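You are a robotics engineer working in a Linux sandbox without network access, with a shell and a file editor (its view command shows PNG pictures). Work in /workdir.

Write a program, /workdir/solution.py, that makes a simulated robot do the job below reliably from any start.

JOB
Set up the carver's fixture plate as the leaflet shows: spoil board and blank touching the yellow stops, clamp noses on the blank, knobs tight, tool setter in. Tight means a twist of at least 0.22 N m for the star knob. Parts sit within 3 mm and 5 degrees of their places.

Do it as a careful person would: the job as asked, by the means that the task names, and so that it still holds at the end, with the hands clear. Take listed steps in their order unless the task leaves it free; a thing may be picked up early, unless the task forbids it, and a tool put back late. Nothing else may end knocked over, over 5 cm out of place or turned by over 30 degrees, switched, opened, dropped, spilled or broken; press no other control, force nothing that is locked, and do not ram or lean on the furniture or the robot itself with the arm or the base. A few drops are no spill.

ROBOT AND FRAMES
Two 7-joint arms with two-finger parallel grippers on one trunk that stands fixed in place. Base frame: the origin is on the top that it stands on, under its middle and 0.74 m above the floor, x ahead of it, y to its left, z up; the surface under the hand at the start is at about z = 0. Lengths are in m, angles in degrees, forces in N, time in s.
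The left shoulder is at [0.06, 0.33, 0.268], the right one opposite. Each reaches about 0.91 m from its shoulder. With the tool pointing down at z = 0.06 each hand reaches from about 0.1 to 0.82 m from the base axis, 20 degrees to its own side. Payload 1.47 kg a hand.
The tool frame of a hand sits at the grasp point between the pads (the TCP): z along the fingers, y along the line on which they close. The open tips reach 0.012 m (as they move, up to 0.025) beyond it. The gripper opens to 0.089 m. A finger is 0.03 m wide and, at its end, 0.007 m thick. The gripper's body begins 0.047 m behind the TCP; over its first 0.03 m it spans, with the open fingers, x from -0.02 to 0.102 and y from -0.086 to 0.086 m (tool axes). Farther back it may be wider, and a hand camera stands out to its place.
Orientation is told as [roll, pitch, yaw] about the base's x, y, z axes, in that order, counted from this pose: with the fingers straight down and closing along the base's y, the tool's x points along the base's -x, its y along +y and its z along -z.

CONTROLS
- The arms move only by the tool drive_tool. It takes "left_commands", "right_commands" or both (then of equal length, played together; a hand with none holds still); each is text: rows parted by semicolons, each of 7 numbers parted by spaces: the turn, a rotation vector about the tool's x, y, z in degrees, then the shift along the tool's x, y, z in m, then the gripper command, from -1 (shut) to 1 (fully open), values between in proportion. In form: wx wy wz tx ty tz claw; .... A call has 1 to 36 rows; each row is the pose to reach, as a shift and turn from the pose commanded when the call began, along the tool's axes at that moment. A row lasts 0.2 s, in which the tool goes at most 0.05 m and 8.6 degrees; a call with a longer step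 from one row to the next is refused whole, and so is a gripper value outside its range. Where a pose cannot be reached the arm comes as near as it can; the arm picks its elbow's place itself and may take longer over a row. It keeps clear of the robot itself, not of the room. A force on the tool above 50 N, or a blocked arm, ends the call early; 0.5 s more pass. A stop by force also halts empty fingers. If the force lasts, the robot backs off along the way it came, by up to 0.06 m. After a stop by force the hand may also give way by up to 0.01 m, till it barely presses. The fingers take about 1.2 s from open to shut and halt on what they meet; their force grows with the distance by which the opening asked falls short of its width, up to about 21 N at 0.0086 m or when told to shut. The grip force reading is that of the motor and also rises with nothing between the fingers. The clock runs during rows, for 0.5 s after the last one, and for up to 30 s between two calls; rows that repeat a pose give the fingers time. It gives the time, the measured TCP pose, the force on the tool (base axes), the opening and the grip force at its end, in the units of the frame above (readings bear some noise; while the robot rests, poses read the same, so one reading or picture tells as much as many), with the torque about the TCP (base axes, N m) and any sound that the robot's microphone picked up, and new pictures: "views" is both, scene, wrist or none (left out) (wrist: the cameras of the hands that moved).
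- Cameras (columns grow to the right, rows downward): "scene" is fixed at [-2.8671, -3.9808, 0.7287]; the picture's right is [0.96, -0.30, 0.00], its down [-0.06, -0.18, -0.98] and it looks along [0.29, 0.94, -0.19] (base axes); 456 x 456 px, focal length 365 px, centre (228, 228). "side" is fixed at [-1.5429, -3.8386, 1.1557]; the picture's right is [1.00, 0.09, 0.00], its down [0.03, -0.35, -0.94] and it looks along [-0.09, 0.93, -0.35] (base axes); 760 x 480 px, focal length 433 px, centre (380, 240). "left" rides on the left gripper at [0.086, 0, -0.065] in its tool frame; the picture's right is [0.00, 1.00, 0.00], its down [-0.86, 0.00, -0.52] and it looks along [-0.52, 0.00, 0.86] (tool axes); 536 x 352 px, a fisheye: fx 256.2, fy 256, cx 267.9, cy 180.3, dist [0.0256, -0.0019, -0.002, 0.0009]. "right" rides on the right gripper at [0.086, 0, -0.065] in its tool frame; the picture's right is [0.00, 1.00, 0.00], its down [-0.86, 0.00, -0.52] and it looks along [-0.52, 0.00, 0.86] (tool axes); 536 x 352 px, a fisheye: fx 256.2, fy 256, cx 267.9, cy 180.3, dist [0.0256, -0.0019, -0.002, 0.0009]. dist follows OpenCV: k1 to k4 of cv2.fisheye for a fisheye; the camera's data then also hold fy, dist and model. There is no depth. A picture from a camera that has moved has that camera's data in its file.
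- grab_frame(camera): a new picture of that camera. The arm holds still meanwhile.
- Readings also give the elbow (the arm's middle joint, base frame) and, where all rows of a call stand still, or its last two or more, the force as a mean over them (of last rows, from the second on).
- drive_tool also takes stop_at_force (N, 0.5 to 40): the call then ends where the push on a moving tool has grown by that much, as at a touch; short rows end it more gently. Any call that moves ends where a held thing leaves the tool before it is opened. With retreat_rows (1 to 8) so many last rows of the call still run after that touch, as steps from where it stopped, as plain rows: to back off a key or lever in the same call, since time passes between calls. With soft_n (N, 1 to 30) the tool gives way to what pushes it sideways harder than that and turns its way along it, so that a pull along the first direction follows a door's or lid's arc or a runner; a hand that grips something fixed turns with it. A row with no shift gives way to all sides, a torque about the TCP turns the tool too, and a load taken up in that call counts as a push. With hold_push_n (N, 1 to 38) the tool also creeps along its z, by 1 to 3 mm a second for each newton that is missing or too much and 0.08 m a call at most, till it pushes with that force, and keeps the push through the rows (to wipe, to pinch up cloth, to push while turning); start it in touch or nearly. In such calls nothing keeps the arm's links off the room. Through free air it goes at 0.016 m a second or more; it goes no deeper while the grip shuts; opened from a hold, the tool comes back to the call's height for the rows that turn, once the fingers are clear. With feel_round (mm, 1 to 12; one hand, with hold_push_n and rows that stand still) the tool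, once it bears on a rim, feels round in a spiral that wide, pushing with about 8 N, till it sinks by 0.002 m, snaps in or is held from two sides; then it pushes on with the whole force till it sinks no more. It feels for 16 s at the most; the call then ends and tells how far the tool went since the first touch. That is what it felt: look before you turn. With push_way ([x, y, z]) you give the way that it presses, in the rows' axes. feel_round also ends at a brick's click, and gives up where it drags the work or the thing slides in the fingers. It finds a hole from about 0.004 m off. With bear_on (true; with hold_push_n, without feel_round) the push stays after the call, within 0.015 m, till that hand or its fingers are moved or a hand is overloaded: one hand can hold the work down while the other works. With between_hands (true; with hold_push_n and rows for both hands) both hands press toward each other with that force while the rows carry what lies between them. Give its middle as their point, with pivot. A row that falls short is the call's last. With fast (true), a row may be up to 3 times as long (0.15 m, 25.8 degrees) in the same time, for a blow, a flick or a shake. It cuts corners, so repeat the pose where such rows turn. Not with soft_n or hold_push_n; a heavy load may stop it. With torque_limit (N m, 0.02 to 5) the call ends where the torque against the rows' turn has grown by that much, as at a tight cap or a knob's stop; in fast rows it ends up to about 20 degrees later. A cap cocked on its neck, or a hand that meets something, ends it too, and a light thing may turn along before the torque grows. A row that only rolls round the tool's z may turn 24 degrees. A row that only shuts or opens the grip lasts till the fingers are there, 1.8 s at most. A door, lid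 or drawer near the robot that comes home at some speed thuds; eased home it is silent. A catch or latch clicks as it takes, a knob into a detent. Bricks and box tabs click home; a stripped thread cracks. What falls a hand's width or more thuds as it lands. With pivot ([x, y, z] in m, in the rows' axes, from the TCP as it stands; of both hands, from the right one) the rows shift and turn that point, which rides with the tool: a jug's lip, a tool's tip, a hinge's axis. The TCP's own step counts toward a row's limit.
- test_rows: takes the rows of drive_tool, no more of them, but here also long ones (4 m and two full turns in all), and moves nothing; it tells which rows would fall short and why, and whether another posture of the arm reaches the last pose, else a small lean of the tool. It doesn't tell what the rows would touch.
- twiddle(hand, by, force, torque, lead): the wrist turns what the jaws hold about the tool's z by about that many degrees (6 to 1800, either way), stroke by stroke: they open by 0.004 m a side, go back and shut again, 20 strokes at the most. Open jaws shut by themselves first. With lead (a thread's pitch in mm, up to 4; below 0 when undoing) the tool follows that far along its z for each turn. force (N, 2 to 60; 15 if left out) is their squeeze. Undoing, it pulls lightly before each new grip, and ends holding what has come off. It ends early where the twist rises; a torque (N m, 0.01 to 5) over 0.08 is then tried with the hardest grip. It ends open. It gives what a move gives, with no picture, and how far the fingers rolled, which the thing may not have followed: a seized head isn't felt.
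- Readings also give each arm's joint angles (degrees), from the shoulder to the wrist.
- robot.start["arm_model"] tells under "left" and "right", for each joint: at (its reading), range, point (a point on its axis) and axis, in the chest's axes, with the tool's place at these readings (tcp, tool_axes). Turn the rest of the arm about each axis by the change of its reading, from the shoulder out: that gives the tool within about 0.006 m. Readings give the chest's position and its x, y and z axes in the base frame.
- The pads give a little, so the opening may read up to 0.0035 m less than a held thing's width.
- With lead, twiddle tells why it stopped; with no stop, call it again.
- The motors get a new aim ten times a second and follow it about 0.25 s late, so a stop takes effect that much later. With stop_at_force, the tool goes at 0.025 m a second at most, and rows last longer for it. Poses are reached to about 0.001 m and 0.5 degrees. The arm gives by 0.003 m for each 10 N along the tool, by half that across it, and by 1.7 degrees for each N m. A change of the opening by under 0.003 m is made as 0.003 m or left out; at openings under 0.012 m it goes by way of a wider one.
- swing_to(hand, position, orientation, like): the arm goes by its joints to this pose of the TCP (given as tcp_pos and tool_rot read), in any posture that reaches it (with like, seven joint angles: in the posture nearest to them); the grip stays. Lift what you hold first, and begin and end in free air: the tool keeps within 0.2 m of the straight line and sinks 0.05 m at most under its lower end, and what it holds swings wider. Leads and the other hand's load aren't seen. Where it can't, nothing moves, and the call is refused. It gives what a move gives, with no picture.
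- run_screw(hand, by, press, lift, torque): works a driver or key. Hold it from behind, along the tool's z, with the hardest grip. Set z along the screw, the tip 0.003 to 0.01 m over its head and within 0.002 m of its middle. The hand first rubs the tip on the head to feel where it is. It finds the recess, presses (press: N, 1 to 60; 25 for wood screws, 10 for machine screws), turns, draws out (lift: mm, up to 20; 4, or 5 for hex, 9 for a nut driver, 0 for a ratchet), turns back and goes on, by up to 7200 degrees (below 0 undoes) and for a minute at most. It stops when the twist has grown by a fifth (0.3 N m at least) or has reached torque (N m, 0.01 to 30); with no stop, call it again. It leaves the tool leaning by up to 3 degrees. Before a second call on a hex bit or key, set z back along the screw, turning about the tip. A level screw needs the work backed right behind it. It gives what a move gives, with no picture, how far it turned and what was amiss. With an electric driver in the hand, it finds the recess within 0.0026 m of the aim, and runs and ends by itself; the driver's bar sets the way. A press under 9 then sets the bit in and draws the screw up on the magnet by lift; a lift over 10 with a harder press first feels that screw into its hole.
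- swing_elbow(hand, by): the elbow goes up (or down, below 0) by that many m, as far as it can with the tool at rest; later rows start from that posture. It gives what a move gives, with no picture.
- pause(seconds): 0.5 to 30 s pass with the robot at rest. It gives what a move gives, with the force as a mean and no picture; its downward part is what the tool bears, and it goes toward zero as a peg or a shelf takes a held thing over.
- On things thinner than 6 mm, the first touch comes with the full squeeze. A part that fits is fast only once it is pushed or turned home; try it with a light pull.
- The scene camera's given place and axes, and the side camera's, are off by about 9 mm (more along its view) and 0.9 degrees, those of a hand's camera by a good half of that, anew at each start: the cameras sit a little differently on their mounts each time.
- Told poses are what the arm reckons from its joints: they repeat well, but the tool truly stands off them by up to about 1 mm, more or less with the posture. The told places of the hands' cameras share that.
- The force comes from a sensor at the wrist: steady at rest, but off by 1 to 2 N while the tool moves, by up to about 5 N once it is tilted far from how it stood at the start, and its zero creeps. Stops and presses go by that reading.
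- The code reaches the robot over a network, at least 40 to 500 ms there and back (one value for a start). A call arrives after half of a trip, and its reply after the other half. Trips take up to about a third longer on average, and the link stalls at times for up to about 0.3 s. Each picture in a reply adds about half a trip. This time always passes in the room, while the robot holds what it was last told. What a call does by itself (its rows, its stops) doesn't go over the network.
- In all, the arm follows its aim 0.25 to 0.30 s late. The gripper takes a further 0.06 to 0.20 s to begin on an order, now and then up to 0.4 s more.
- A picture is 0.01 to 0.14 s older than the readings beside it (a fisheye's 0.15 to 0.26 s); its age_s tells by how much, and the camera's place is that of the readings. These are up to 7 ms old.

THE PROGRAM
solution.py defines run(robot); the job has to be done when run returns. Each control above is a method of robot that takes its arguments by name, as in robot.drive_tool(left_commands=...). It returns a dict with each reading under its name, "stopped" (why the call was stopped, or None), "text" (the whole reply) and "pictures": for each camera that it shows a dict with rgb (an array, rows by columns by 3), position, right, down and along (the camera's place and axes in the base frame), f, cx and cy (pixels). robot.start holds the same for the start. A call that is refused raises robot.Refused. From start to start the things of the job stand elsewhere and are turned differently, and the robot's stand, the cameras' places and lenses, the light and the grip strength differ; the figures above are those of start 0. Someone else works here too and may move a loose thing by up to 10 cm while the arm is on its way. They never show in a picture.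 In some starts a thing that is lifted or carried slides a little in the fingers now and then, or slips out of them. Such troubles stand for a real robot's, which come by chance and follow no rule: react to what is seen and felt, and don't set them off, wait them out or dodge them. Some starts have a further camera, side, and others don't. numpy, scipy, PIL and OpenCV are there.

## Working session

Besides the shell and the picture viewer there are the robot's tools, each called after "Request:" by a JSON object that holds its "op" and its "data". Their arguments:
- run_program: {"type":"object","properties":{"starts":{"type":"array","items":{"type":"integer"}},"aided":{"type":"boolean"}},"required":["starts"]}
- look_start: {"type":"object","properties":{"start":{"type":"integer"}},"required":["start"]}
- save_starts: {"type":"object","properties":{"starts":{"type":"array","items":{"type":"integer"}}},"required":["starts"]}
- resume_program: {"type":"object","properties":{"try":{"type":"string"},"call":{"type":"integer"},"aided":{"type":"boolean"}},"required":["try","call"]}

Start 0 reads:
time_s: 0.0
left_tcp_pos: [0.3505, 0.1738, 0.3698]
left_tool_rot: [0.0, 0.0, 0.0]
left_force: [0.0, 0.0, 0.0]
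left_wrist_torque: [0.0, 0.0, 0.0]
left_opening: 0.0887
left_gripper_force: 0.1
left_joint angles: [26.2, -28.0, 1.5, 120.0, 0.7, 87.9, -152.5]
left_elbow: [-0.0218, 0.369, 0.5509]
right_tcp_pos: [0.3634, -0.1452, 0.3473]
right_tool_rot: [0.0, 0.0, 0.1]
right_force: [0.0, 0.0, 0.0]
right_wrist_torque: [0.0, 0.0, 0.0]
right_opening: 0.0887
right_gripper_force: 0.1
right_joint angles: [59.1, -26.0, -21.4, 120.3, -9.3, 84.2, -139.4]
right_elbow: [0.033, -0.4121, 0.5531]
chest position: [-0.0, 0.0, 0.268]
chest axes: [[1.0, 0.0004, 0.0], [-0.0004, 1.0, 0.0], [0.0, 0.0, 1.0]]
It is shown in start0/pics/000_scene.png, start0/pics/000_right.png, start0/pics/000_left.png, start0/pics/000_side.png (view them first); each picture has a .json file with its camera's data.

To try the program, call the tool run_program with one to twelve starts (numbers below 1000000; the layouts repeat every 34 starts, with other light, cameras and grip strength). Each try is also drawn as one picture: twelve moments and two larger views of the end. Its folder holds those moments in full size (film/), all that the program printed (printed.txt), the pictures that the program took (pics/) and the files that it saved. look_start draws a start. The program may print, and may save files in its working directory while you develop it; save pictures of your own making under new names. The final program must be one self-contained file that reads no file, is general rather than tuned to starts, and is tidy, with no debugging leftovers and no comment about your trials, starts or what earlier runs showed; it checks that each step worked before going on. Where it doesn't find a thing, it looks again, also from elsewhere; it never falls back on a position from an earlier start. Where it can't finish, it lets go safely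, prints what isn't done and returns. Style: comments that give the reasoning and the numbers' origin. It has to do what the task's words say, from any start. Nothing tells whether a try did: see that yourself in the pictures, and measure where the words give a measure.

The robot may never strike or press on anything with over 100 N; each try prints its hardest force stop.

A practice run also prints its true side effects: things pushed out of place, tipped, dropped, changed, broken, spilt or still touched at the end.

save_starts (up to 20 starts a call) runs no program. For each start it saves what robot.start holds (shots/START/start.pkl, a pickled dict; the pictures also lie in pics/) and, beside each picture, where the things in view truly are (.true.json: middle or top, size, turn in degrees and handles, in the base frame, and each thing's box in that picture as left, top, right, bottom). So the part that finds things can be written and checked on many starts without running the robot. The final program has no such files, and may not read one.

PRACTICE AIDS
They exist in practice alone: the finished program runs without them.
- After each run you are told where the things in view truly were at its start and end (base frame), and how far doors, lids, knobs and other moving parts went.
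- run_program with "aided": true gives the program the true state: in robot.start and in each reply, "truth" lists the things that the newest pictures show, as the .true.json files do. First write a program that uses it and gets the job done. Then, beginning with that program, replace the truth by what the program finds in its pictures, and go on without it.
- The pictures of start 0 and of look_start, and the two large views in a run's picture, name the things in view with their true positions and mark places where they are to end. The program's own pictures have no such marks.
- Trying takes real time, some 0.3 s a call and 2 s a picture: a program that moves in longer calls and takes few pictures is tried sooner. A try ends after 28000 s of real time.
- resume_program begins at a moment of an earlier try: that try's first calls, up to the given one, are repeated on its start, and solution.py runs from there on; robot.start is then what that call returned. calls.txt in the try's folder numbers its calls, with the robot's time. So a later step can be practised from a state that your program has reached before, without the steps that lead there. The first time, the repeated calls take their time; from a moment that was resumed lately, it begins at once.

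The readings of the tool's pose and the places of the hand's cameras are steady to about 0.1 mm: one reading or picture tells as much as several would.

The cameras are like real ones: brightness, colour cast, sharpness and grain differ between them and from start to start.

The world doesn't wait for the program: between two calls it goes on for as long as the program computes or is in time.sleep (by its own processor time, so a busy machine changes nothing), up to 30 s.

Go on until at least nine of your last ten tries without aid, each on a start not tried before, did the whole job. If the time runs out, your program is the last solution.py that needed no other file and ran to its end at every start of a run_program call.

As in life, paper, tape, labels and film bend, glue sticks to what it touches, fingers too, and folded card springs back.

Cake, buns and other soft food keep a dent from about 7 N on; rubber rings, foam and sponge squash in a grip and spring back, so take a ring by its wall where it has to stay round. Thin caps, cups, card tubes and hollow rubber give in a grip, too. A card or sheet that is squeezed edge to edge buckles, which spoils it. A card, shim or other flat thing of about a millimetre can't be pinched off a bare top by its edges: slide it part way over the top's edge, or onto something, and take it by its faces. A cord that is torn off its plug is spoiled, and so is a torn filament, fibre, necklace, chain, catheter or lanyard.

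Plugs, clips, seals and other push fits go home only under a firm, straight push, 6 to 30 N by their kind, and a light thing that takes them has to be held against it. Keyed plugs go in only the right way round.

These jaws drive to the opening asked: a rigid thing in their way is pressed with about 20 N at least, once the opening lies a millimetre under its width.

```bash
cd /workdir; ls -laR . | head -100; cat start0/pics/*.json
```

```text
.:
total 16
drwxr-xr-x  4 agent agent 4096 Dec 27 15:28 .
drwxr-xr-x 22 root  root  4096 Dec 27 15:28 ..
drwxr-xr-x  2 agent agent 4096 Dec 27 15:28 pics
drwxr-xr-x  3 agent agent 4096 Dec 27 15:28 start0

./pics:
total 8
drwxr-xr-x 2 agent agent 4096 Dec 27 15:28 .
drwxr-xr-x 4 agent agent 4096 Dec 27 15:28 ..

./start0:
total 12
drwxr-xr-x 3 agent agent 4096 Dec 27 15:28 .
drwxr-xr-x 4 agent agent 4096 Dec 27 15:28 ..
drwxr-xr-x 2 agent agent 4096 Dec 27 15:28 pics

./start0/pics:
total 1368
drwxr-xr-x 2 agent agent   4096 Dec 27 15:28 .
drwxr-xr-x 3 agent agent   4096 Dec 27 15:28 ..
-rw-r--r-- 1 agent agent    272 Jan  1  1970 000_left.json
-rw-r--r-- 1 agent agent 251681 Jan  1  1970 000_left.png
-rw-r--r-- 1 agent agent    273 Jan  1  1970 000_right.json
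-rw-r--r-- 1 agent agent 245333 Jan  1  1970 000_right.png
-rw-r--r-- 1 agent agent    199 Jan  1  1970 000_scene.json
-rw-r--r-- 1 agent agent 336014 Jan  1  1970 000_scene.png
-rw-r--r-- 1 agent agent    199 Jan  1  1970 000_side.json
-rw-r--r-- 1 agent agent 535203 Jan  1  1970 000_side.png
{"position": [0.2646, 0.1736, 0.4347], "right": [-0.0006, 1.0, -0.0004], "down": [0.8564, 0.0006, 0.5164], "along": [0.5164, 0.0001, -0.8564], "f": 256.2, "cx": 267.9, "cy": 180.3, "fy": 256.0, "dist": [0.0256, -0.0019, -0.002, 0.0009], "model": "fisheye", "age_s": 0.235}{"position": [0.2777, -0.1448, 0.4117], "right": [-0.0021, 1.0, -0.0006], "down": [0.8561, 0.0021, 0.5167], "along": [0.5167, 0.0005, -0.8561], "f": 256.2, "cx": 267.9, "cy": 180.3, "fy": 256.0, "dist": [0.0256, -0.0019, -0.002, 0.0009], "model": "fisheye", "age_s": 0.201}{"position": [-2.8671, -3.9808, 0.7287], "right": [0.9554, -0.2952, 0.0], "down": [-0.0559, -0.181, -0.9819], "along": [0.2898, 0.9381, -0.1895], "f": 364.8, "cx": 228.0, "cy": 228.0, "age_s": 0.127}{"position": [-1.5429, -3.8386, 1.1557], "right": [0.9956, 0.0934, 0.0], "down": [0.0329, -0.3511, -0.9358], "along": [-0.0874, 0.9317, -0.3526], "f": 433.1, "cx": 380.0, "cy": 240.0, "age_s": 0.124}
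```

View /workdir/start0/pics/000_scene.png

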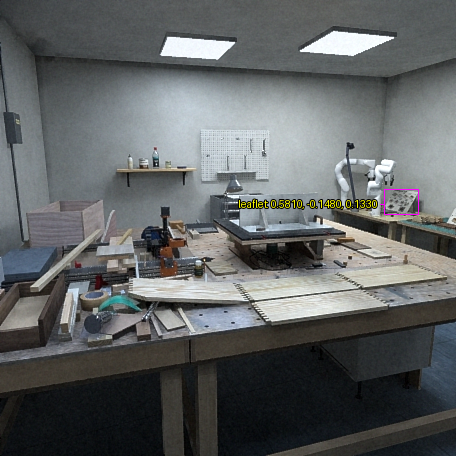

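View /workdir/start0/pics/000_right.png

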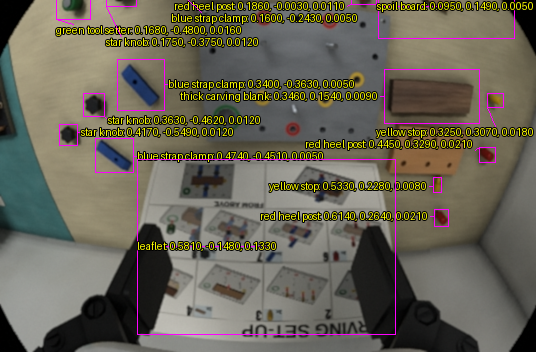

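View /workdir/start0/pics/000_left.png

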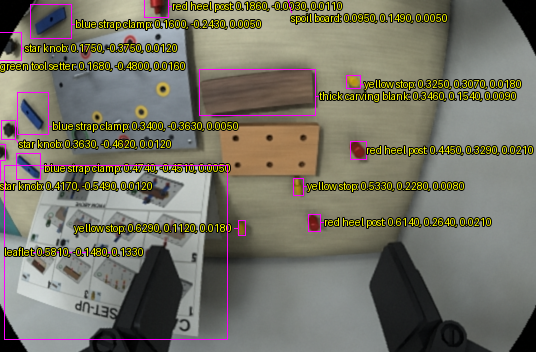

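View /workdir/start0/pics/000_side.png

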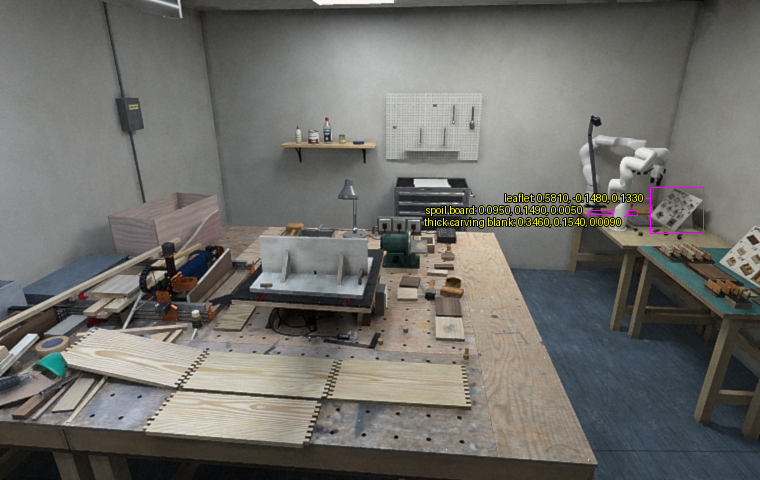

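Request:
{"op": "save_starts", "data": {"starts": [0,1,2,3,4,5,6,7,8,9,10,11,12,13,14,15,16,17,18,19]}}

```text
shots/0: start.pkl, pics/000_scene.true.json, pics/000_right.true.json, pics/000_left.true.json, pics/000_side.true.json
shots/1: start.pkl, pics/000_scene.true.json, pics/000_right.true.json, pics/000_left.true.json, pics/000_side.true.json
shots/2: start.pkl, pics/000_scene.true.json, pics/000_right.true.json, pics/000_left.true.json, pics/000_side.true.json
shots/3: start.pkl, pics/000_scene.true.json, pics/000_right.true.json, pics/000_left.true.json, pics/000_side.true.json
shots/4: start.pkl, pics/000_scene.true.json, pics/000_right.true.json, pics/000_left.true.json, pics/000_side.true.json
shots/5: start.pkl, pics/000_scene.true.json, pics/000_right.true.json, pics/000_left.true.json, pics/000_side.true.json
shots/6: start.pkl, pics/000_scene.true.json, pics/000_right.true.json, pics/000_left.true.json, pics/000_side.true.json
shots/7: start.pkl, pics/000_scene.true.json, pics/000_right.true.json, pics/000_left.true.json, pics/000_side.true.json
shots/8: start.pkl, pics/000_scene.true.json, pics/000_right.true.json, pics/000_left.true.json, pics/000_side.true.json
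shots/9: start.pkl, pics/000_scene.true.json, pics/000_right.true.json, pics/000_left.true.json, pics/000_side.true.json
shots/10: start.pkl, pics/000_scene.true.json, pics/000_right.true.json, pics/000_left.true.json, pics/000_side.true.json
shots/11: start.pkl, pics/000_scene.true.json, pics/000_right.true.json, pics/000_left.true.json, pics/000_side.true.json
shots/12: start.pkl, pics/000_scene.true.json, pics/000_right.true.json, pics/000_left.true.json, pics/000_side.true.json
shots/13: start.pkl, pics/000_scene.true.json, pics/000_right.true.json, pics/000_left.true.json, pics/000_side.true.json
shots/14: start.pkl, pics/000_scene.true.json, pics/000_right.true.json, pics/000_left.true.json, pics/000_side.true.json
shots/15: start.pkl, pics/000_scene.true.json, pics/000_right.true.json, pics/000_left.true.json, pics/000_side.true.json
shots/16: start.pkl, pics/000_scene.true.json, pics/000_right.true.json, pics/000_left.true.json, pics/000_side.true.json
shots/17: start.pkl, pics/000_scene.true.json, pics/000_right.true.json, pics/000_left.true.json, pics/000_side.true.json
shots/18: start.pkl, pics/000_scene.true.json, pics/000_right.true.json, pics/000_left.true.json, pics/000_side.true.json
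shots/19: start.pkl, pics/000_scene.true.json, pics/000_right.true.json, pics/000_left.true.json, pics/000_side.true.json
```

```bash
cd /workdir; nproc; free -g; python3 -c "import cv2,scipy,numpy,sys;print(cv2.__version__,scipy.__version__,numpy.__version__,sys.version)"; pip list 2>/dev/null
```

```text
2
               total        used        free      shared  buff/cache   available
Mem:               3           0           3           0           0           3
Swap:              0           0           0
4.12.0 1.16.1 2.3.5 3.13.15 (main, Aug  5 2026, 12:25:43) [GCC 15.3.0]
```

```bash
cd /workdir; ls -R shots/0; cat shots/0/pics/000_right.true.json; echo; cat shots/0/pics/000_left.true.json; python3 -c "
import pickle
d=pickle.load(open('shots/0/start.pkl','rb'))
for k,v in d.items():
    if k=='pictures':
        for c,p in v.items(): print(c,{a:(b if a!='rgb' else b.shape) for a,b in p.items()})
    else: print(k,':',v)
"
```

```text
shots/0:
pics
start.pkl

shots/0/pics:
000_left.json
000_left.png
000_left.true.json
000_right.json
000_right.png
000_right.true.json
000_scene.json
000_scene.png
000_scene.true.json
000_side.json
000_side.png
000_side.true.json
{"time_s": 0.0, "things": [{"name": "yellow stop", "centre": [0.533, 0.228, 0.008], "size": [0.016, 0.016, 0.036], "yaw": -79.0, "tilt": 90, "foot_top_z": [-0.003, 0.019], "box": [433, 177, 441, 192]}, {"name": "red heel post", "centre": [0.614, 0.264, 0.021], "size": [0.022, 0.022, 0.041], "yaw": 148.0, "tilt": 0, "foot_top_z": [0.0, 0.041], "box": [434, 209, 448, 226]}, {"name": "blue strap clamp", "centre": [0.474, -0.451, 0.005], "size": [0.024, 0.082, 0.01], "yaw": -41.0, "tilt": 0, "foot_top_z": [0.0, 0.01], "box": [95, 138, 133, 172]}, {"name": "yellow stop", "centre": [0.325, 0.307, 0.018], "size":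 [0.016, 0.016, 0.036], "yaw": 171.0, "tilt": 0, "foot_top_z": [0.0, 0.036], "box": [487, 93, 503, 107]}, {"name": "red heel post", "centre": [0.186, -0.003, 0.011], "size": [0.022, 0.022, 0.041], "yaw": 91.0, "tilt": 90, "foot_top_z": [-0.002, 0.024], "box": [351, -27, 376, 4]}, {"name": "blue strap clamp", "centre": [0.34, -0.363, 0.005], "size": [0.024, 0.082, 0.01], "yaw": 128.0, "tilt": 0, "foot_top_z": [0.0, 0.01], "box": [117, 59, 164, 110]}, {"name": "yellow stop", "centre": [0.629, 0.112, 0.018], "size": [0.016, 0.016, 0.036], "yaw": 94.0, "tilt": 0, "foot_top_z": [0.0, 0.036]}, {"name": "red heel post", "centre": [0.445, 0.329, 0.021], "size": [0.022, 0.022, 0.041], "yaw": 36.0, "tilt": 0, "foot_top_z": [0.0, 0.041], "box": [479, 147, 495, 162]}, {"name": "blue strap clamp", "centre": [0.16, -0.243, 0.005], "size": [0.024, 0.082, 0.01], "yaw": 8.0, "tilt": 0, "foot_top_z": [0.0, 0.01], "box": [171, -44, 232, -16]}, {"name": "spoil board", "centre": [0.095, 0.149, 0.005], "size": [0.18, 0.056, 0.01], "yaw": 168.0, "tilt": 0, "foot_top_z": [0.0, 0.01], "box": [378, -105, 514, 38]}, {"name": "thick carving blank", "centre": [0.346, 0.154, 0.009], "size": [0.18, 0.056, 0.018], "yaw": -84.0, "tilt": 0, "foot_top_z": [0.0, 0.018], "box": [384, 69, 479, 123]}, {"name": "green tool setter", "centre": [0.168, -0.48, 0.016], "size": [0.032, 0.032, 0.031], "yaw": 41.0, "tilt": 0, "foot_top_z": [0.0, 0.031], "box": [56, -15, 90, 19]}, {"name": "star knob", "centre": [0.363, -0.462, 0.012], "size": [0.035, 0.032, 0.023], "yaw": 110.0, "tilt": 0, "foot_top_z": [0.0, 0.023], "box": [83, 93, 104, 116]}, {"name": "star knob", "centre": [0.417, -0.549, 0.012], "size": [0.035, 0.032, 0.023], "yaw": 112.0, "tilt": 0, "foot_top_z": [0.0, 0.023], "box": [59, 124, 77, 145]}, {"name":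 "star knob", "centre": [0.175, -0.375, 0.012], "size": [0.035, 0.032, 0.023], "yaw": -22.0, "tilt": 0, "foot_top_z": [0.0, 0.023], "box": [106, -24, 136, 6]}, {"name": "leaflet", "centre": [0.581, -0.148, 0.133], "size": [0.42, 0.193, 0.265], "yaw": -91.0, "tilt": 0, "foot_top_z": [0.0, 0.265], "box": [137, 159, 395, 334]}]}
{"time_s": 0.0, "things": [{"name": "yellow stop", "centre": [0.533, 0.228, 0.008], "size": [0.016, 0.016, 0.036], "yaw": -79.0, "tilt": 90, "foot_top_z": [-0.003, 0.019], "box": [293, 178, 303, 195]}, {"name": "red heel post", "centre": [0.614, 0.264, 0.021], "size": [0.022, 0.022, 0.041], "yaw": 148.0, "tilt": 0, "foot_top_z": [0.0, 0.041], "box": [308, 214, 320, 231]}, {"name": "blue strap clamp", "centre": [0.474, -0.451, 0.005], "size": [0.024, 0.082, 0.01], "yaw": -41.0, "tilt": 0, "foot_top_z": [0.0, 0.01], "box": [16, 153, 40, 179]}, {"name": "yellow stop", "centre": [0.325, 0.307, 0.018], "size": [0.016, 0.016, 0.036], "yaw": 171.0, "tilt": 0, "foot_top_z": [0.0, 0.036], "box": [346, 75, 360, 88]}, {"name": "red heel post", "centre": [0.186, -0.003, 0.011], "size": [0.022, 0.022, 0.041], "yaw": 91.0, "tilt": 90, "foot_top_z": [-0.002, 0.024], "box": [144, -14, 168, 17]}, {"name": "blue strap clamp", "centre": [0.34, -0.363, 0.005], "size": [0.024, 0.082, 0.01], "yaw": 128.0, "tilt": 0, "foot_top_z": [0.0, 0.01], "box": [17, 92, 48, 134]}, {"name": "yellow stop", "centre": [0.629, 0.112, 0.018], "size": [0.016, 0.016, 0.036], "yaw": 94.0, "tilt": 0, "foot_top_z": [0.0, 0.036], "box": [238, 220, 245, 235]}, {"name": "red heel post", "centre": [0.445, 0.329, 0.021], "size": [0.022, 0.022, 0.041], "yaw": 36.0, "tilt": 0, "foot_top_z": [0.0, 0.041], "box": [350, 141, 366, 159]}, {"name": "blue strap clamp", "centre": [0.16, -0.243, 0.005], "size":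 [0.024, 0.082, 0.01], "yaw": 8.0, "tilt": 0, "foot_top_z": [0.0, 0.01], "box": [30, 4, 71, 38]}, {"name": "spoil board", "centre": [0.095, 0.149, 0.005], "size": [0.18, 0.056, 0.01], "yaw": 168.0, "tilt": 0, "foot_top_z": [0.0, 0.01], "box": [221, -110, 287, -4]}, {"name": "thick carving blank", "centre": [0.346, 0.154, 0.009], "size": [0.18, 0.056, 0.018], "yaw": -84.0, "tilt": 0, "foot_top_z": [0.0, 0.018], "box": [199, 69, 315, 115]}, {"name": "green tool setter", "centre": [0.168, -0.48, 0.016], "size": [0.032, 0.032, 0.031], "yaw": 41.0, "tilt": 0, "foot_top_z": [0.0, 0.031], "box": [-16, 43, -2, 65]}, {"name": "star knob", "centre": [0.363, -0.462, 0.012], "size": [0.035, 0.032, 0.023], "yaw": 110.0, "tilt": 0, "foot_top_z": [0.0, 0.023], "box": [1, 120, 15, 139]}, {"name": "star knob", "centre": [0.417, -0.549, 0.012], "size": [0.035, 0.032, 0.023], "yaw": 112.0, "tilt": 0, "foot_top_z": [0.0, 0.023], "box": [-7, 144, 5, 160]}, {"name": "star knob", "centre": [0.175, -0.375, 0.012], "size": [0.035, 0.032, 0.023], "yaw": -22.0, "tilt": 0, "foot_top_z": [0.0, 0.023], "box": [-1, 32, 21, 60]}, {"name": "leaflet", "centre": [0.581, -0.148, 0.133], "size": [0.42, 0.193, 0.265], "yaw": -91.0, "tilt": 0, "foot_top_z": [0.0, 0.265], "box": [4, 165, 227, 339]}]}stopped : None
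text : time_s: 0.0
left_tcp_pos: [0.3505, 0.1738, 0.3698]
left_tool_rot: [0.0, 0.0, 0.0]
left_force: [0.0, 0.0, 0.0]
left_wrist_torque: [0.0, 0.0, 0.0]
left_opening: 0.0887
left_gripper_force: 0.1
left_joint angles: [26.2, -28.0, 1.5, 120.0, 0.7, 87.9, -152.5]
left_elbow: [-0.0218, 0.369, 0.5509]
right_tcp_pos: [0.3634, -0.1452, 0.3473]
right_tool_rot: [0.0, 0.0, 0.1]
right_force: [0.0, 0.0, 0.0]
right_wrist_torque: [0.0, 0.0, 0.0]
right_opening: 0.0887
right_gripper_force: 0.1
right_joint angles: [59.1, -26.0, -21.4, 120.3, -9.3, 84.2, -139.4]
right_elbow: [0.033, -0.4121, 0.5531]
chest position: [-0.0, 0.0, 0.268]
chest axes: [[1.0, 0.0004, 0.0], [-0.0004, 1.0, 0.0], [0.0, 0.0, 1.0]]
time_s : 0.0
left_tcp_pos : [0.3505, 0.1738, 0.3698]
left_tool_rot : [0.0, 0.0, 0.0]
left_force : [0.0, 0.0, 0.0]
left_wrist_torque : [0.0, 0.0, 0.0]
left_opening : 0.0887
left_gripper_force : 0.1
left_joint angles : [26.2, -28.0, 1.5, 120.0, 0.7, 87.9, -152.5]
left_elbow : [-0.0218, 0.369, 0.5509]
right_tcp_pos : [0.3634, -0.1452, 0.3473]
right_tool_rot : [0.0, 0.0, 0.1]
right_force : [0.0, 0.0, 0.0]
right_wrist_torque : [0.0, 0.0, 0.0]
right_opening : 0.0887
right_gripper_force : 0.1
right_joint angles : [59.1, -26.0, -21.4, 120.3, -9.3, 84.2, -139.4]
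right_elbow : [0.033, -0.4121, 0.5531]
chest position : [-0.0, 0.0, 0.268]
chest axes : [[1.0, 0.0004, 0.0], [-0.0004, 1.0, 0.0], [0.0, 0.0, 1.0]]
scene {'position': array([-2.8671, -3.9808,  0.7287]), 'right': array([ 0.9554, -0.2952,  0.    ]), 'down': array([-0.0559, -0.181 , -0.9819]), 'along': array([ 0.2898,  0.9381, -0.1895]), 'f': 364.8, 'cx': 228.0, 'cy': 228.0, 'age_s': 0.127, 'rgb': (456, 456, 3)}
right {'position': array([ 0.2777, -0.1448,  0.4117]), 'right': array([-2.1e-03,  1.0e+00, -6.0e-04]), 'down': array([0.8561, 0.0021, 0.5167]), 'along': array([ 5.167e-01,  5.000e-04, -8.561e-01]), 'f': 256.2, 'cx': 267.9, 'cy': 180.3, 'fy': 256.0, 'dist': array([ 0.0256, -0.0019, -0.002 ,  0.0009]), 'model': 'fisheye', 'age_s': 0.201, 'rgb': (352, 536, 3)}
left {'position': array([0.2646, 0.1736, 0.4347]), 'right': array([-6.e-04,  1.e+00, -4.e-04]), 'down': array([8.564e-01, 6.000e-04, 5.164e-01]), 'along': array([ 5.164e-01,  1.000e-04, -8.564e-01]), 'f': 256.2, 'cx': 267.9, 'cy': 180.3, 'fy': 256.0, 'dist': array([ 0.0256, -0.0019, -0.002 ,  0.0009]), 'model': 'fisheye', 'age_s': 0.235, 'rgb': (352, 536, 3)}
side {'position': array([-1.5429, -3.8386,  1.1557]), 'right': array([0.9956, 0.0934, 0.    ]), 'down': array([ 0.0329, -0.3511, -0.9358]), 'along': array([-0.0874,  0.9317, -0.3526]), 'f': 433.1, 'cx': 380.0, 'cy': 240.0, 'age_s': 0.124, 'rgb': (480, 760, 3)}
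arm_model : {'left': {'at': [26.22, -27.97, 1.49, 120.05, 0.67, 87.93, -152.51], 'range': [[-175.0, 175.0], [-116.0, 118.0], [-175.0, 175.0], [-3.0, 181.0], [-175.0, 175.0], [-95.0, 178.0], [-175.0, 175.0]], 'point': [[0.06, 0.33, 0.0], [0.06, 0.33, 0.0], [-0.0633, 0.3907, 0.2588], [-0.0223, 0.369, 0.2834], [0.2833, 0.2088, 0.3484], [0.2833, 0.2088, 0.3484], [0.3507, 0.1737, 0.2514]], 'axis': [[0.0, 0.0, -1.0], [0.4418, 0.8971, 0.0], [0.4208, -0.2072, -0.8832], [0.4623, 0.8867, 0.0122], [-0.8864, 0.4616, 0.0363], [0.4619, 0.8869, 0.0005], [-0.0001, -0.0005, 1.0]], 'slides': [False, False, False, False, False, False, False], 'tcp': [0.3507, 0.1738, 0.1016], 'tool_axes': [[-1.0, 0.0004, -0.0001], [0.0004, 1.0, 0.0005], [0.0001, 0.0005, -1.0]]}, 'right': {'at': [59.09, -26.01, -21.41, 120.31, -9.26, 84.18, -139.44], 'range': [[-175.0, 175.0], [-116.0, 118.0], [-175.0, 175.0], [-3.0, 181.0], [-175.0, 175.0], [-95.0, 178.0], [-175.0, 175.0]], 'point': [[0.06, -0.33, 0.0], [0.06, -0.33, 0.0], [-0.006, -0.4403, 0.2634], [0.033, -0.4124, 0.2848], [0.3056, -0.195, 0.3263], [0.3056, -0.195, 0.3263], [0.3633, -0.1455, 0.2293]], 'axis': [[0.0, 0.0, 1.0], [-0.858, 0.5137, 0.0], [-0.2253, -0.3763, 0.8987], [-0.6302, 0.7597, 0.1601], [0.7551, 0.6477, -0.1011], [-0.6511, 0.759, 0.0001], [0.0001, 0.0002, -1.0]], 'slides': [False, False, False, False, False, False, False], 'tcp': [0.3634, -0.1455, 0.0795], 'tool_axes': [[-1.0, -0.001, -0.0001], [-0.001, 1.0, 0.0002], [0.0001, 0.0002, -1.0]]}}
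```

Request:
{"op": "save_starts", "data": {"starts": [20,21,22,23,24,25,26,27,28,29,30,31,32,33]}}

```text
shots/20: start.pkl, pics/000_scene.true.json, pics/000_right.true.json, pics/000_left.true.json, pics/000_side.true.json
shots/21: start.pkl, pics/000_scene.true.json, pics/000_right.true.json, pics/000_left.true.json, pics/000_side.true.json
shots/22: start.pkl, pics/000_scene.true.json, pics/000_right.true.json, pics/000_left.true.json, pics/000_side.true.json
shots/23: start.pkl, pics/000_scene.true.json, pics/000_right.true.json, pics/000_left.true.json, pics/000_side.true.json
shots/24: start.pkl, pics/000_scene.true.json, pics/000_right.true.json, pics/000_left.true.json, pics/000_side.true.json
shots/25: start.pkl, pics/000_scene.true.json, pics/000_right.true.json, pics/000_left.true.json, pics/000_side.true.json
shots/26: start.pkl, pics/000_scene.true.json, pics/000_right.true.json, pics/000_left.true.json, pics/000_side.true.json
shots/27: start.pkl, pics/000_scene.true.json, pics/000_right.true.json, pics/000_left.true.json, pics/000_side.true.json
shots/28: start.pkl, pics/000_scene.true.json, pics/000_right.true.json, pics/000_left.true.json, pics/000_side.true.json
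shots/29: start.pkl, pics/000_scene.true.json, pics/000_right.true.json, pics/000_left.true.json, pics/000_side.true.json
shots/30: start.pkl, pics/000_scene.true.json, pics/000_right.true.json, pics/000_left.true.json, pics/000_side.true.json
shots/31: start.pkl, pics/000_scene.true.json, pics/000_right.true.json, pics/000_left.true.json, pics/000_side.true.json
shots/32: start.pkl, pics/000_scene.true.json, pics/000_right.true.json, pics/000_left.true.json, pics/000_side.true.json
shots/33: start.pkl, pics/000_scene.true.json, pics/000_right.true.json, pics/000_left.true.json, pics/000_side.true.json
```

```bash
cd /workdir; mkdir -p v; cat > mont.py <<'E'
import pickle,numpy as np,cv2,sys
def mont(ss,name):
    rows=[]
    for s in ss:
        d=pickle.load(open(f'shots/{s}/start.pkl','rb'))
        r=np.hstack([d['pictures'][c]['rgb'][::-1,::-1] for c in('left','right')]).copy()
        cv2.putText(r,str(s),(5,25),0,0.8,(255,0,255),2)
        rows.append(r)
    cv2.imwrite(name,np.vstack(rows)[:,:,::-1])
for k in range(0,34,4): mont(range(k,min(k+4,34)),f'v/m{k}.png')
E
python3 mont.py; python3 -c "
import pickle,json
for s in range(34):
    d=pickle.load(open(f'shots/{s}/start.pkl','rb'))
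    th={}
    for c in d['pictures']:
        for t in json.load(open(f'shots/{s}/pics/000_{c}.true.json'))['things']:
            th[(t['name'],tuple(t['centre']))]=t
    print('==',s,d['left_tcp_pos'],d['right_tcp_pos'],d['left_tool_rot'],d['chest position'],list(d['pictures']))
    if s<6:
      for k in sorted(th): t=th[k]; print('   ',t['name'],t['centre'],t['size'],t['yaw'],t['tilt'],t['foot_top_z'],{a:b for a,b in t.items() if a not in ('name','centre','size','yaw','tilt','foot_top_z','box')})
"
```

```text
== 0 [0.3505, 0.1738, 0.3698] [0.3634, -0.1452, 0.3473] [0.0, 0.0, 0.0] [-0.0, 0.0, 0.268] ['scene', 'right', 'left', 'side']
    blue strap clamp [0.16, -0.243, 0.005] [0.024, 0.082, 0.01] 8.0 0 [0.0, 0.01] {}
    blue strap clamp [0.34, -0.363, 0.005] [0.024, 0.082, 0.01] 128.0 0 [0.0, 0.01] {}
    blue strap clamp [0.474, -0.451, 0.005] [0.024, 0.082, 0.01] -41.0 0 [0.0, 0.01] {}
    green tool setter [0.168, -0.48, 0.016] [0.032, 0.032, 0.031] 41.0 0 [0.0, 0.031] {}
    leaflet [0.581, -0.148, 0.133] [0.42, 0.193, 0.265] -91.0 0 [0.0, 0.265] {}
    red heel post [0.186, -0.003, 0.011] [0.022, 0.022, 0.041] 91.0 90 [-0.002, 0.024] {}
    red heel post [0.445, 0.329, 0.021] [0.022, 0.022, 0.041] 36.0 0 [0.0, 0.041] {}
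    red heel post [0.614, 0.264, 0.021] [0.022, 0.022, 0.041] 148.0 0 [0.0, 0.041] {}
    spoil board [0.095, 0.149, 0.005] [0.18, 0.056, 0.01] 168.0 0 [0.0, 0.01] {}
    star knob [0.175, -0.375, 0.012] [0.035, 0.032, 0.023] -22.0 0 [0.0, 0.023] {}
    star knob [0.363, -0.462, 0.012] [0.035, 0.032, 0.023] 110.0 0 [0.0, 0.023] {}
    star knob [0.417, -0.549, 0.012] [0.035, 0.032, 0.023] 112.0 0 [0.0, 0.023] {}
    thick carving blank [0.346, 0.154, 0.009] [0.18, 0.056, 0.018] -84.0 0 [0.0, 0.018] {}
    yellow stop [0.325, 0.307, 0.018] [0.016, 0.016, 0.036] 171.0 0 [0.0, 0.036] {}
    yellow stop [0.533, 0.228, 0.008] [0.016, 0.016, 0.036] -79.0 90 [-0.003, 0.019] {}
    yellow stop [0.629, 0.112, 0.018] [0.016, 0.016, 0.036] 94.0 0 [0.0, 0.036] {}
== 1 [0.5037, 0.3635, 0.2757] [0.3874, -0.0575, 0.312] [0.0, 0.0, -0.1] [-0.0002, -0.0, 0.268] ['scene', 'right', 'left', 'side']
    blue strap clamp [0.13, -0.034, 0.005] [0.024, 0.082, 0.01] -20.0 0 [0.0, 0.01] {}
    blue strap clamp [0.346, -0.371, 0.005] [0.024, 0.082, 0.01] -26.0 0 [0.0, 0.01] {}
    blue strap clamp [0.448, -0.235, 0.005] [0.024, 0.082, 0.01] 148.0 0 [0.0, 0.01] {}
    drilled post block [0.453, 0.273, 0.01] [0.17, 0.096, 0.02] -90.0 0 [0.0, 0.02] {}
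    green tool setter [0.517, -0.429, 0.016] [0.032, 0.032, 0.031] 91.0 0 [0.0, 0.031] {}
    red heel post [0.081, 0.175, 0.021] [0.022, 0.022, 0.041] 96.0 0 [0.0, 0.041] {}
    red heel post [0.472, 0.003, 0.021] [0.022, 0.022, 0.041] -142.0 0 [0.0, 0.041] {}
    red heel post [0.521, 0.29, 0.021] [0.022, 0.022, 0.041] -87.0 0 [0.0, 0.041] {}
    spoil board [0.27, 0.275, 0.005] [0.18, 0.056, 0.01] -90.0 0 [0.0, 0.01] {}
    star knob [0.161, -0.295, 0.012] [0.035, 0.032, 0.023] 38.0 0 [0.0, 0.023] {}
    star knob [0.359, -0.25, 0.012] [0.035, 0.032, 0.023] 33.0 0 [0.0, 0.023] {}
    star knob [0.474, -0.079, 0.012] [0.035, 0.032, 0.023] 124.0 0 [0.0, 0.023] {}
    thick carving blank [0.356, 0.272, 0.009] [0.18, 0.056, 0.018] -92.0 0 [0.0, 0.018] {}
    yellow stop [0.196, 0.233, 0.008] [0.016, 0.016, 0.036] 89.0 90 [-0.003, 0.019] {}
    yellow stop [0.456, 0.158, 0.018] [0.016, 0.016, 0.036] -63.0 0 [0.0, 0.036] {}
    yellow stop [0.495, 0.149, 0.018] [0.016, 0.016, 0.036] -52.0 0 [0.0, 0.036] {}
== 2 [0.3364, 0.4634, 0.3712] [0.3844, 0.0739, 0.3128] [-0.1, 0.2, 0.1] [-0.0002, 0.0001, 0.2681] ['scene', 'right', 'left', 'side']
    blue strap clamp [0.226, -0.16, 0.005] [0.024, 0.082, 0.01] -116.0 0 [0.0, 0.01] {}
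    blue strap clamp [0.397, -0.202, 0.005] [0.024, 0.082, 0.01] -23.0 0 [0.0, 0.01] {}
    blue strap clamp [0.433, -0.036, 0.005] [0.024, 0.082, 0.01] -11.0 0 [0.0, 0.01] {}
    green tool setter [0.076, 0.072, 0.016] [0.032, 0.032, 0.031] -144.0 0 [0.0, 0.031] {}
    leaflet [0.624, 0.091, 0.133] [0.42, 0.193, 0.265] -88.0 0 [0.0, 0.265] {}
    red heel post [0.186, 0.298, 0.021] [0.022, 0.022, 0.041] 8.0 0 [0.0, 0.041] {}
    red heel post [0.428, 0.669, 0.021] [0.022, 0.022, 0.041] 43.0 0 [0.0, 0.041] {}
    red heel post [0.465, 0.104, 0.021] [0.022, 0.022, 0.041] 45.0 0 [0.0, 0.041] {}
    spoil board [0.155, 0.507, 0.005] [0.18, 0.056, 0.01] -144.0 0 [0.0, 0.01] {}
    star knob [0.16, 0.179, 0.012] [0.035, 0.032, 0.023] 73.0 0 [0.0, 0.023] {}
    star knob [0.229, 0.021, 0.012] [0.035, 0.032, 0.023] -157.0 0 [0.0, 0.023] {}
    star knob [0.379, -0.286, 0.012] [0.035, 0.032, 0.023] -156.0 0 [0.0, 0.023] {}
    thick carving blank [0.359, 0.463, 0.009] [0.18, 0.056, 0.018] -91.0 0 [0.0, 0.018] {}
    yellow stop [0.295, 0.356, 0.008] [0.016, 0.016, 0.036] 57.0 90 [-0.002, 0.017] {}
    yellow stop [0.306, 0.445, 0.018] [0.016, 0.016, 0.036] -7.0 0 [0.0, 0.036] {}
    yellow stop [0.451, 0.188, 0.018] [0.016, 0.016, 0.036] 10.0 0 [0.0, 0.036] {}
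== 3 [0.3636, 0.4098, 0.3078] [0.3888, 0.0496, 0.3355] [0.1, 0.0, 0.1] [-0.0002, -0.0002, 0.2678] ['scene', 'right', 'left', 'side']
    blue strap clamp [0.046, -0.144, 0.005] [0.024, 0.082, 0.01] -74.0 0 [0.0, 0.01] {}
    blue strap clamp [0.37, -0.266, 0.005] [0.024, 0.082, 0.01] 118.0 0 [0.0, 0.01] {}
    blue strap clamp [0.469, -0.39, 0.005] [0.024, 0.082, 0.01] 156.0 0 [0.0, 0.01] {}
    drilled post block [0.453, 0.273, 0.01] [0.17, 0.096, 0.02] -90.0 0 [0.0, 0.02] {}
    green tool setter [0.29, -0.226, 0.016] [0.032, 0.032, 0.031] -86.0 0 [0.0, 0.031] {}
    red heel post [0.257, 0.355, 0.021] [0.022, 0.022, 0.041] 49.0 0 [0.0, 0.041] {}
    red heel post [0.513, 0.129, 0.021] [0.022, 0.022, 0.041] 4.0 0 [0.0, 0.041] {}
    red heel post [0.523, 0.398, 0.021] [0.022, 0.022, 0.041] -47.0 0 [0.0, 0.041] {}
    spoil board [0.258, 0.257, 0.005] [0.18, 0.056, 0.01] -89.0 0 [0.0, 0.01] {}
    star knob [0.223, -0.252, 0.012] [0.035, 0.032, 0.023] -95.0 0 [0.0, 0.023] {}
    star knob [0.334, -0.391, 0.012] [0.035, 0.032, 0.023] -2.0 0 [0.0, 0.023] {}
    star knob [0.453, -0.258, 0.012] [0.035, 0.032, 0.023] 88.0 0 [0.0, 0.023] {}
    thick carving blank [0.341, 0.313, 0.009] [0.18, 0.056, 0.018] -90.0 0 [0.0, 0.018] {}
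    yellow stop [0.068, 0.175, 0.018] [0.016, 0.016, 0.036] -4.0 0 [0.0, 0.036] {}
    yellow stop [0.201, 0.242, 0.018] [0.016, 0.016, 0.036] 28.0 0 [0.0, 0.036] {}
    yellow stop [0.411, 0.471, 0.018] [0.016, 0.016, 0.036] 143.0 0 [0.0, 0.036] {}
== 4 [0.3937, 0.2418, 0.273] [0.3732, -0.119, 0.3034] [0.0, 0.1, 0.0] [0.0, -0.0, 0.2679] ['scene', 'right', 'left', 'side']
    blue strap clamp [0.31, -0.301, 0.005] [0.024, 0.082, 0.01] 118.0 0 [0.0, 0.01] {}
    blue strap clamp [0.374, -0.427, 0.005] [0.024, 0.082, 0.01] -168.0 0 [0.0, 0.01] {}
    blue strap clamp [0.437, -0.309, 0.005] [0.024, 0.082, 0.01] 57.0 0 [0.0, 0.01] {}
    drilled post block [0.453, 0.173, 0.01] [0.17, 0.096, 0.02] -90.0 0 [0.0, 0.02] {}
    green tool setter [0.21, -0.448, 0.016] [0.032, 0.032, 0.031] 65.0 0 [0.0, 0.031] {}
    red heel post [0.248, 0.139, 0.021] [0.022, 0.022, 0.041] -121.0 0 [0.0, 0.041] {}
    red heel post [0.472, -0.059, 0.021] [0.022, 0.022, 0.041] -170.0 0 [0.0, 0.041] {}
    red heel post [0.655, 0.131, 0.021] [0.022, 0.022, 0.041] 87.0 0 [0.0, 0.041] {}
    spoil board [0.116, 0.136, 0.005] [0.18, 0.056, 0.01] -128.0 0 [0.0, 0.01] {}
    star knob [0.171, -0.033, 0.012] [0.035, 0.032, 0.023] 109.0 0 [0.0, 0.023] {}
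    star knob [0.188, -0.247, 0.012] [0.035, 0.032, 0.023] -52.0 0 [0.0, 0.023] {}
    star knob [0.422, -0.522, 0.012] [0.035, 0.032, 0.023] 63.0 0 [0.0, 0.023] {}
    thick carving blank [0.347, 0.173, 0.009] [0.18, 0.056, 0.018] -85.0 0 [0.0, 0.018] {}
    yellow stop [0.478, -0.004, 0.018] [0.016, 0.016, 0.036] -26.0 0 [0.0, 0.036] {}
    yellow stop [0.548, 0.063, 0.018] [0.016, 0.016, 0.036] -154.0 0 [0.0, 0.036] {}
    yellow stop [0.587, 0.095, 0.018] [0.016, 0.016, 0.036] -123.0 0 [0.0, 0.036] {}
== 5 [0.0654, 0.6237, 0.337] [0.388, 0.0512, 0.3167] [0.0, 0.0, 0.1] [0.0001, 0.0001, 0.268] ['scene', 'right', 'left', 'side']
    blue strap clamp [0.301, -0.11, 0.005] [0.024, 0.082, 0.01] 40.0 0 [0.0, 0.01] {}
    blue strap clamp [0.365, 0.004, 0.005] [0.024, 0.082, 0.01] 139.0 0 [0.0, 0.01] {}
    blue strap clamp [0.489, -0.104, 0.005] [0.024, 0.082, 0.01] -52.0 0 [0.0, 0.01] {}
    green tool setter [0.485, 0.01, 0.016] [0.032, 0.032, 0.031] 172.0 0 [0.0, 0.031] {}
    leaflet [0.629, 0.207, 0.133] [0.42, 0.193, 0.265] -89.0 0 [0.0, 0.265] {}
    red heel post [0.274, 0.592, 0.021] [0.022, 0.022, 0.041] 77.0 0 [0.0, 0.041] {}
    red heel post [0.489, 0.323, 0.021] [0.022, 0.022, 0.041] -8.0 0 [0.0, 0.041] {}
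    red heel post [0.502, 0.616, 0.021] [0.022, 0.022, 0.041] -141.0 0 [0.0, 0.041] {}
    spoil board [0.171, 0.531, 0.005] [0.18, 0.056, 0.01] 109.0 0 [0.0, 0.01] {}
    star knob [0.131, 0.06, 0.012] [0.035, 0.032, 0.023] -3.0 0 [0.0, 0.023] {}
    star knob [0.201, -0.22, 0.012] [0.035, 0.032, 0.023] 7.0 0 [0.0, 0.023] {}
    star knob [0.341, -0.182, 0.012] [0.035, 0.032, 0.023] -5.0 0 [0.0, 0.023] {}
    thick carving blank [0.351, 0.451, 0.009] [0.18, 0.056, 0.018] -88.0 0 [0.0, 0.018] {}
    yellow stop [0.286, 0.388, 0.018] [0.016, 0.016, 0.036] -77.0 0 [0.0, 0.036] {}
    yellow stop [0.292, 0.487, 0.018] [0.016, 0.016, 0.036] -137.0 0 [0.0, 0.036] {}
    yellow stop [0.625, 0.459, 0.018] [0.016, 0.016, 0.036] 171.0 0 [0.0, 0.036] {}
== 6 [0.066, 0.6236, 0.2937] [0.3886, 0.049, 0.3616] [0.0, 0.0, 0.0] [0.0, -0.0002, 0.2679] ['scene', 'right', 'left', 'side']
== 7 [0.4336, 0.4788, 0.2959] [0.4621, 0.027, 0.2947] [0.0, 0.0, 0.0] [0.0002, -0.0, 0.2681] ['scene', 'right', 'left', 'side']
== 8 [0.2976, 0.4585, 0.36] [0.3851, 0.0712, 0.3415] [0.0, 0.0, -0.1] [0.0, 0.0001, 0.2681] ['scene', 'right', 'left', 'side']
== 9 [0.3561, 0.5325, 0.3394] [0.5491, -0.3301, 0.2159] [0.0, 0.0, 0.0] [-0.0, 0.0002, 0.268] ['scene', 'right', 'left', 'side']
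== 10 [0.4062, 0.2212, 0.3036] [0.4384, -0.1484, 0.2723] [0.0, 0.0, 0.0] [-0.0001, -0.0, 0.268] ['scene', 'right', 'left', 'side']
== 11 [0.3381, 0.4916, 0.2779] [0.3172, 0.0471, 0.3709] [0.0, 0.0, 0.0] [0.0001, -0.0, 0.268] ['scene', 'right', 'left', 'side']
== 12 [0.3865, 0.4608, 0.3227] [0.3857, 0.0636, 0.3069] [0.0, 0.0, 0.0] [-0.0001, -0.0001, 0.2682] ['scene', 'right', 'left', 'side']
== 13 [0.3849, 0.0729, 0.361] [0.3616, -0.2908, 0.3137] [-0.1, -0.1, -0.1] [-0.0, -0.0001, 0.268] ['scene', 'right', 'left', 'side']
== 14 [0.3946, 0.2418, 0.2743] [0.4877, -0.1149, 0.285] [0.0, 0.0, 0.0] [0.0002, -0.0, 0.268] ['scene', 'right', 'left', 'side']
== 15 [0.3465, 0.4062, 0.3518] [0.4559, 0.0784, 0.2637] [0.0, 0.0, 0.0] [0.0001, -0.0002, 0.2679] ['scene', 'right', 'left', 'side']
== 16 [0.4547, 0.4023, 0.3553] [0.3839, -0.076, 0.3128] [-0.1, -0.1, 0.2] [-0.0001, 0.0001, 0.2679] ['scene', 'right', 'left', 'side']
== 17 [0.3431, 0.1888, 0.3544] [0.3686, -0.1307, 0.3205] [0.2, 0.0, -0.1] [0.0, -0.0, 0.268] ['scene', 'right', 'left', 'side']
== 18 [0.4073, 0.2198, 0.2898] [0.3866, -0.0616, 0.3069] [0.0, 0.0, 0.1] [-0.0, 0.0001, 0.2679] ['scene', 'right', 'left', 'side']
== 19 [0.428, 0.4769, 0.2764] [0.5503, -0.3302, 0.277] [0.1, 0.0, 0.0] [0.0001, -0.0001, 0.2682] ['scene', 'right', 'left', 'side']
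== 20 [0.4251, 0.1854, 0.2943] [0.3701, -0.128, 0.3411] [-0.2, -0.1, 0.3] [0.0, 0.0001, 0.268] ['scene', 'right', 'left', 'side']
== 21 [0.3444, 0.1858, 0.3378] [0.3777, -0.1021, 0.3416] [0.0, 0.1, 0.0] [0.0001, 0.0001, 0.2679] ['scene', 'right', 'left', 'side']
== 22 [0.3929, 0.2456, 0.3419] [0.3616, -0.1501, 0.3396] [0.0, -0.1, 0.1] [-0.0001, 0.0001, 0.268] ['scene', 'right', 'left', 'side']
== 23 [0.4171, 0.1996, 0.2761] [0.3695, -0.1296, 0.3105] [0.0, 0.0, -0.1] [-0.0001, -0.0001, 0.268] ['scene', 'right', 'left', 'side']
== 24 [0.367, 0.4836, 0.3721] [0.4628, 0.0088, 0.2861] [0.0, 0.0, 0.0] [-0.0001, 0.0, 0.2678] ['scene', 'right', 'left', 'side']
== 25 [0.4328, 0.4231, 0.3361] [0.4629, 0.0149, 0.2829] [0.0, 0.0, 0.0] [0.0, -0.0, 0.2682] ['scene', 'right', 'left', 'side']
== 26 [0.3977, 0.47, 0.3492] [0.317, 0.0487, 0.3702] [0.0, 0.0, 0.0] [0.0, -0.0001, 0.2679] ['scene', 'right', 'left', 'side']
== 27 [0.3923, 0.2931, 0.3427] [0.4476, -0.1184, 0.2776] [0.0, 0.0, 0.0] [0.0001, -0.0001, 0.2679] ['scene', 'right', 'left', 'side']
== 28 [0.3781, 0.1017, 0.3419] [0.4237, -0.1872, 0.2922] [0.0, 0.0, 0.0] [-0.0001, -0.0001, 0.2682] ['scene', 'right', 'left', 'side']
== 29 [0.4165, 0.335, 0.3012] [0.3796, -0.0965, 0.3714] [0.0, -0.1, 0.2] [-0.0001, 0.0002, 0.268] ['scene', 'right', 'left', 'side']
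== 30 [0.3783, 0.267, 0.2916] [0.371, -0.1256, 0.3173] [0.0, -0.2, 0.0] [-0.0, -0.0, 0.2681] ['scene', 'right', 'left', 'side']
== 31 [0.4011, 0.5175, 0.368] [0.3848, 0.073, 0.3194] [0.0, 0.0, -0.2] [-0.0001, -0.0, 0.268] ['scene', 'right', 'left', 'side']
== 32 [0.0657, 0.6238, 0.3025] [0.3898, 0.0334, 0.301] [0.0, 0.0, 0.0] [0.0001, -0.0, 0.2681] ['scene', 'right', 'left', 'side']
== 33 [0.4241, 0.5086, 0.3405] [0.4626, 0.0113, 0.2742] [0.0, 0.0, 0.0] [0.0, 0.0, 0.2681] ['scene', 'right', 'left', 'side']
```

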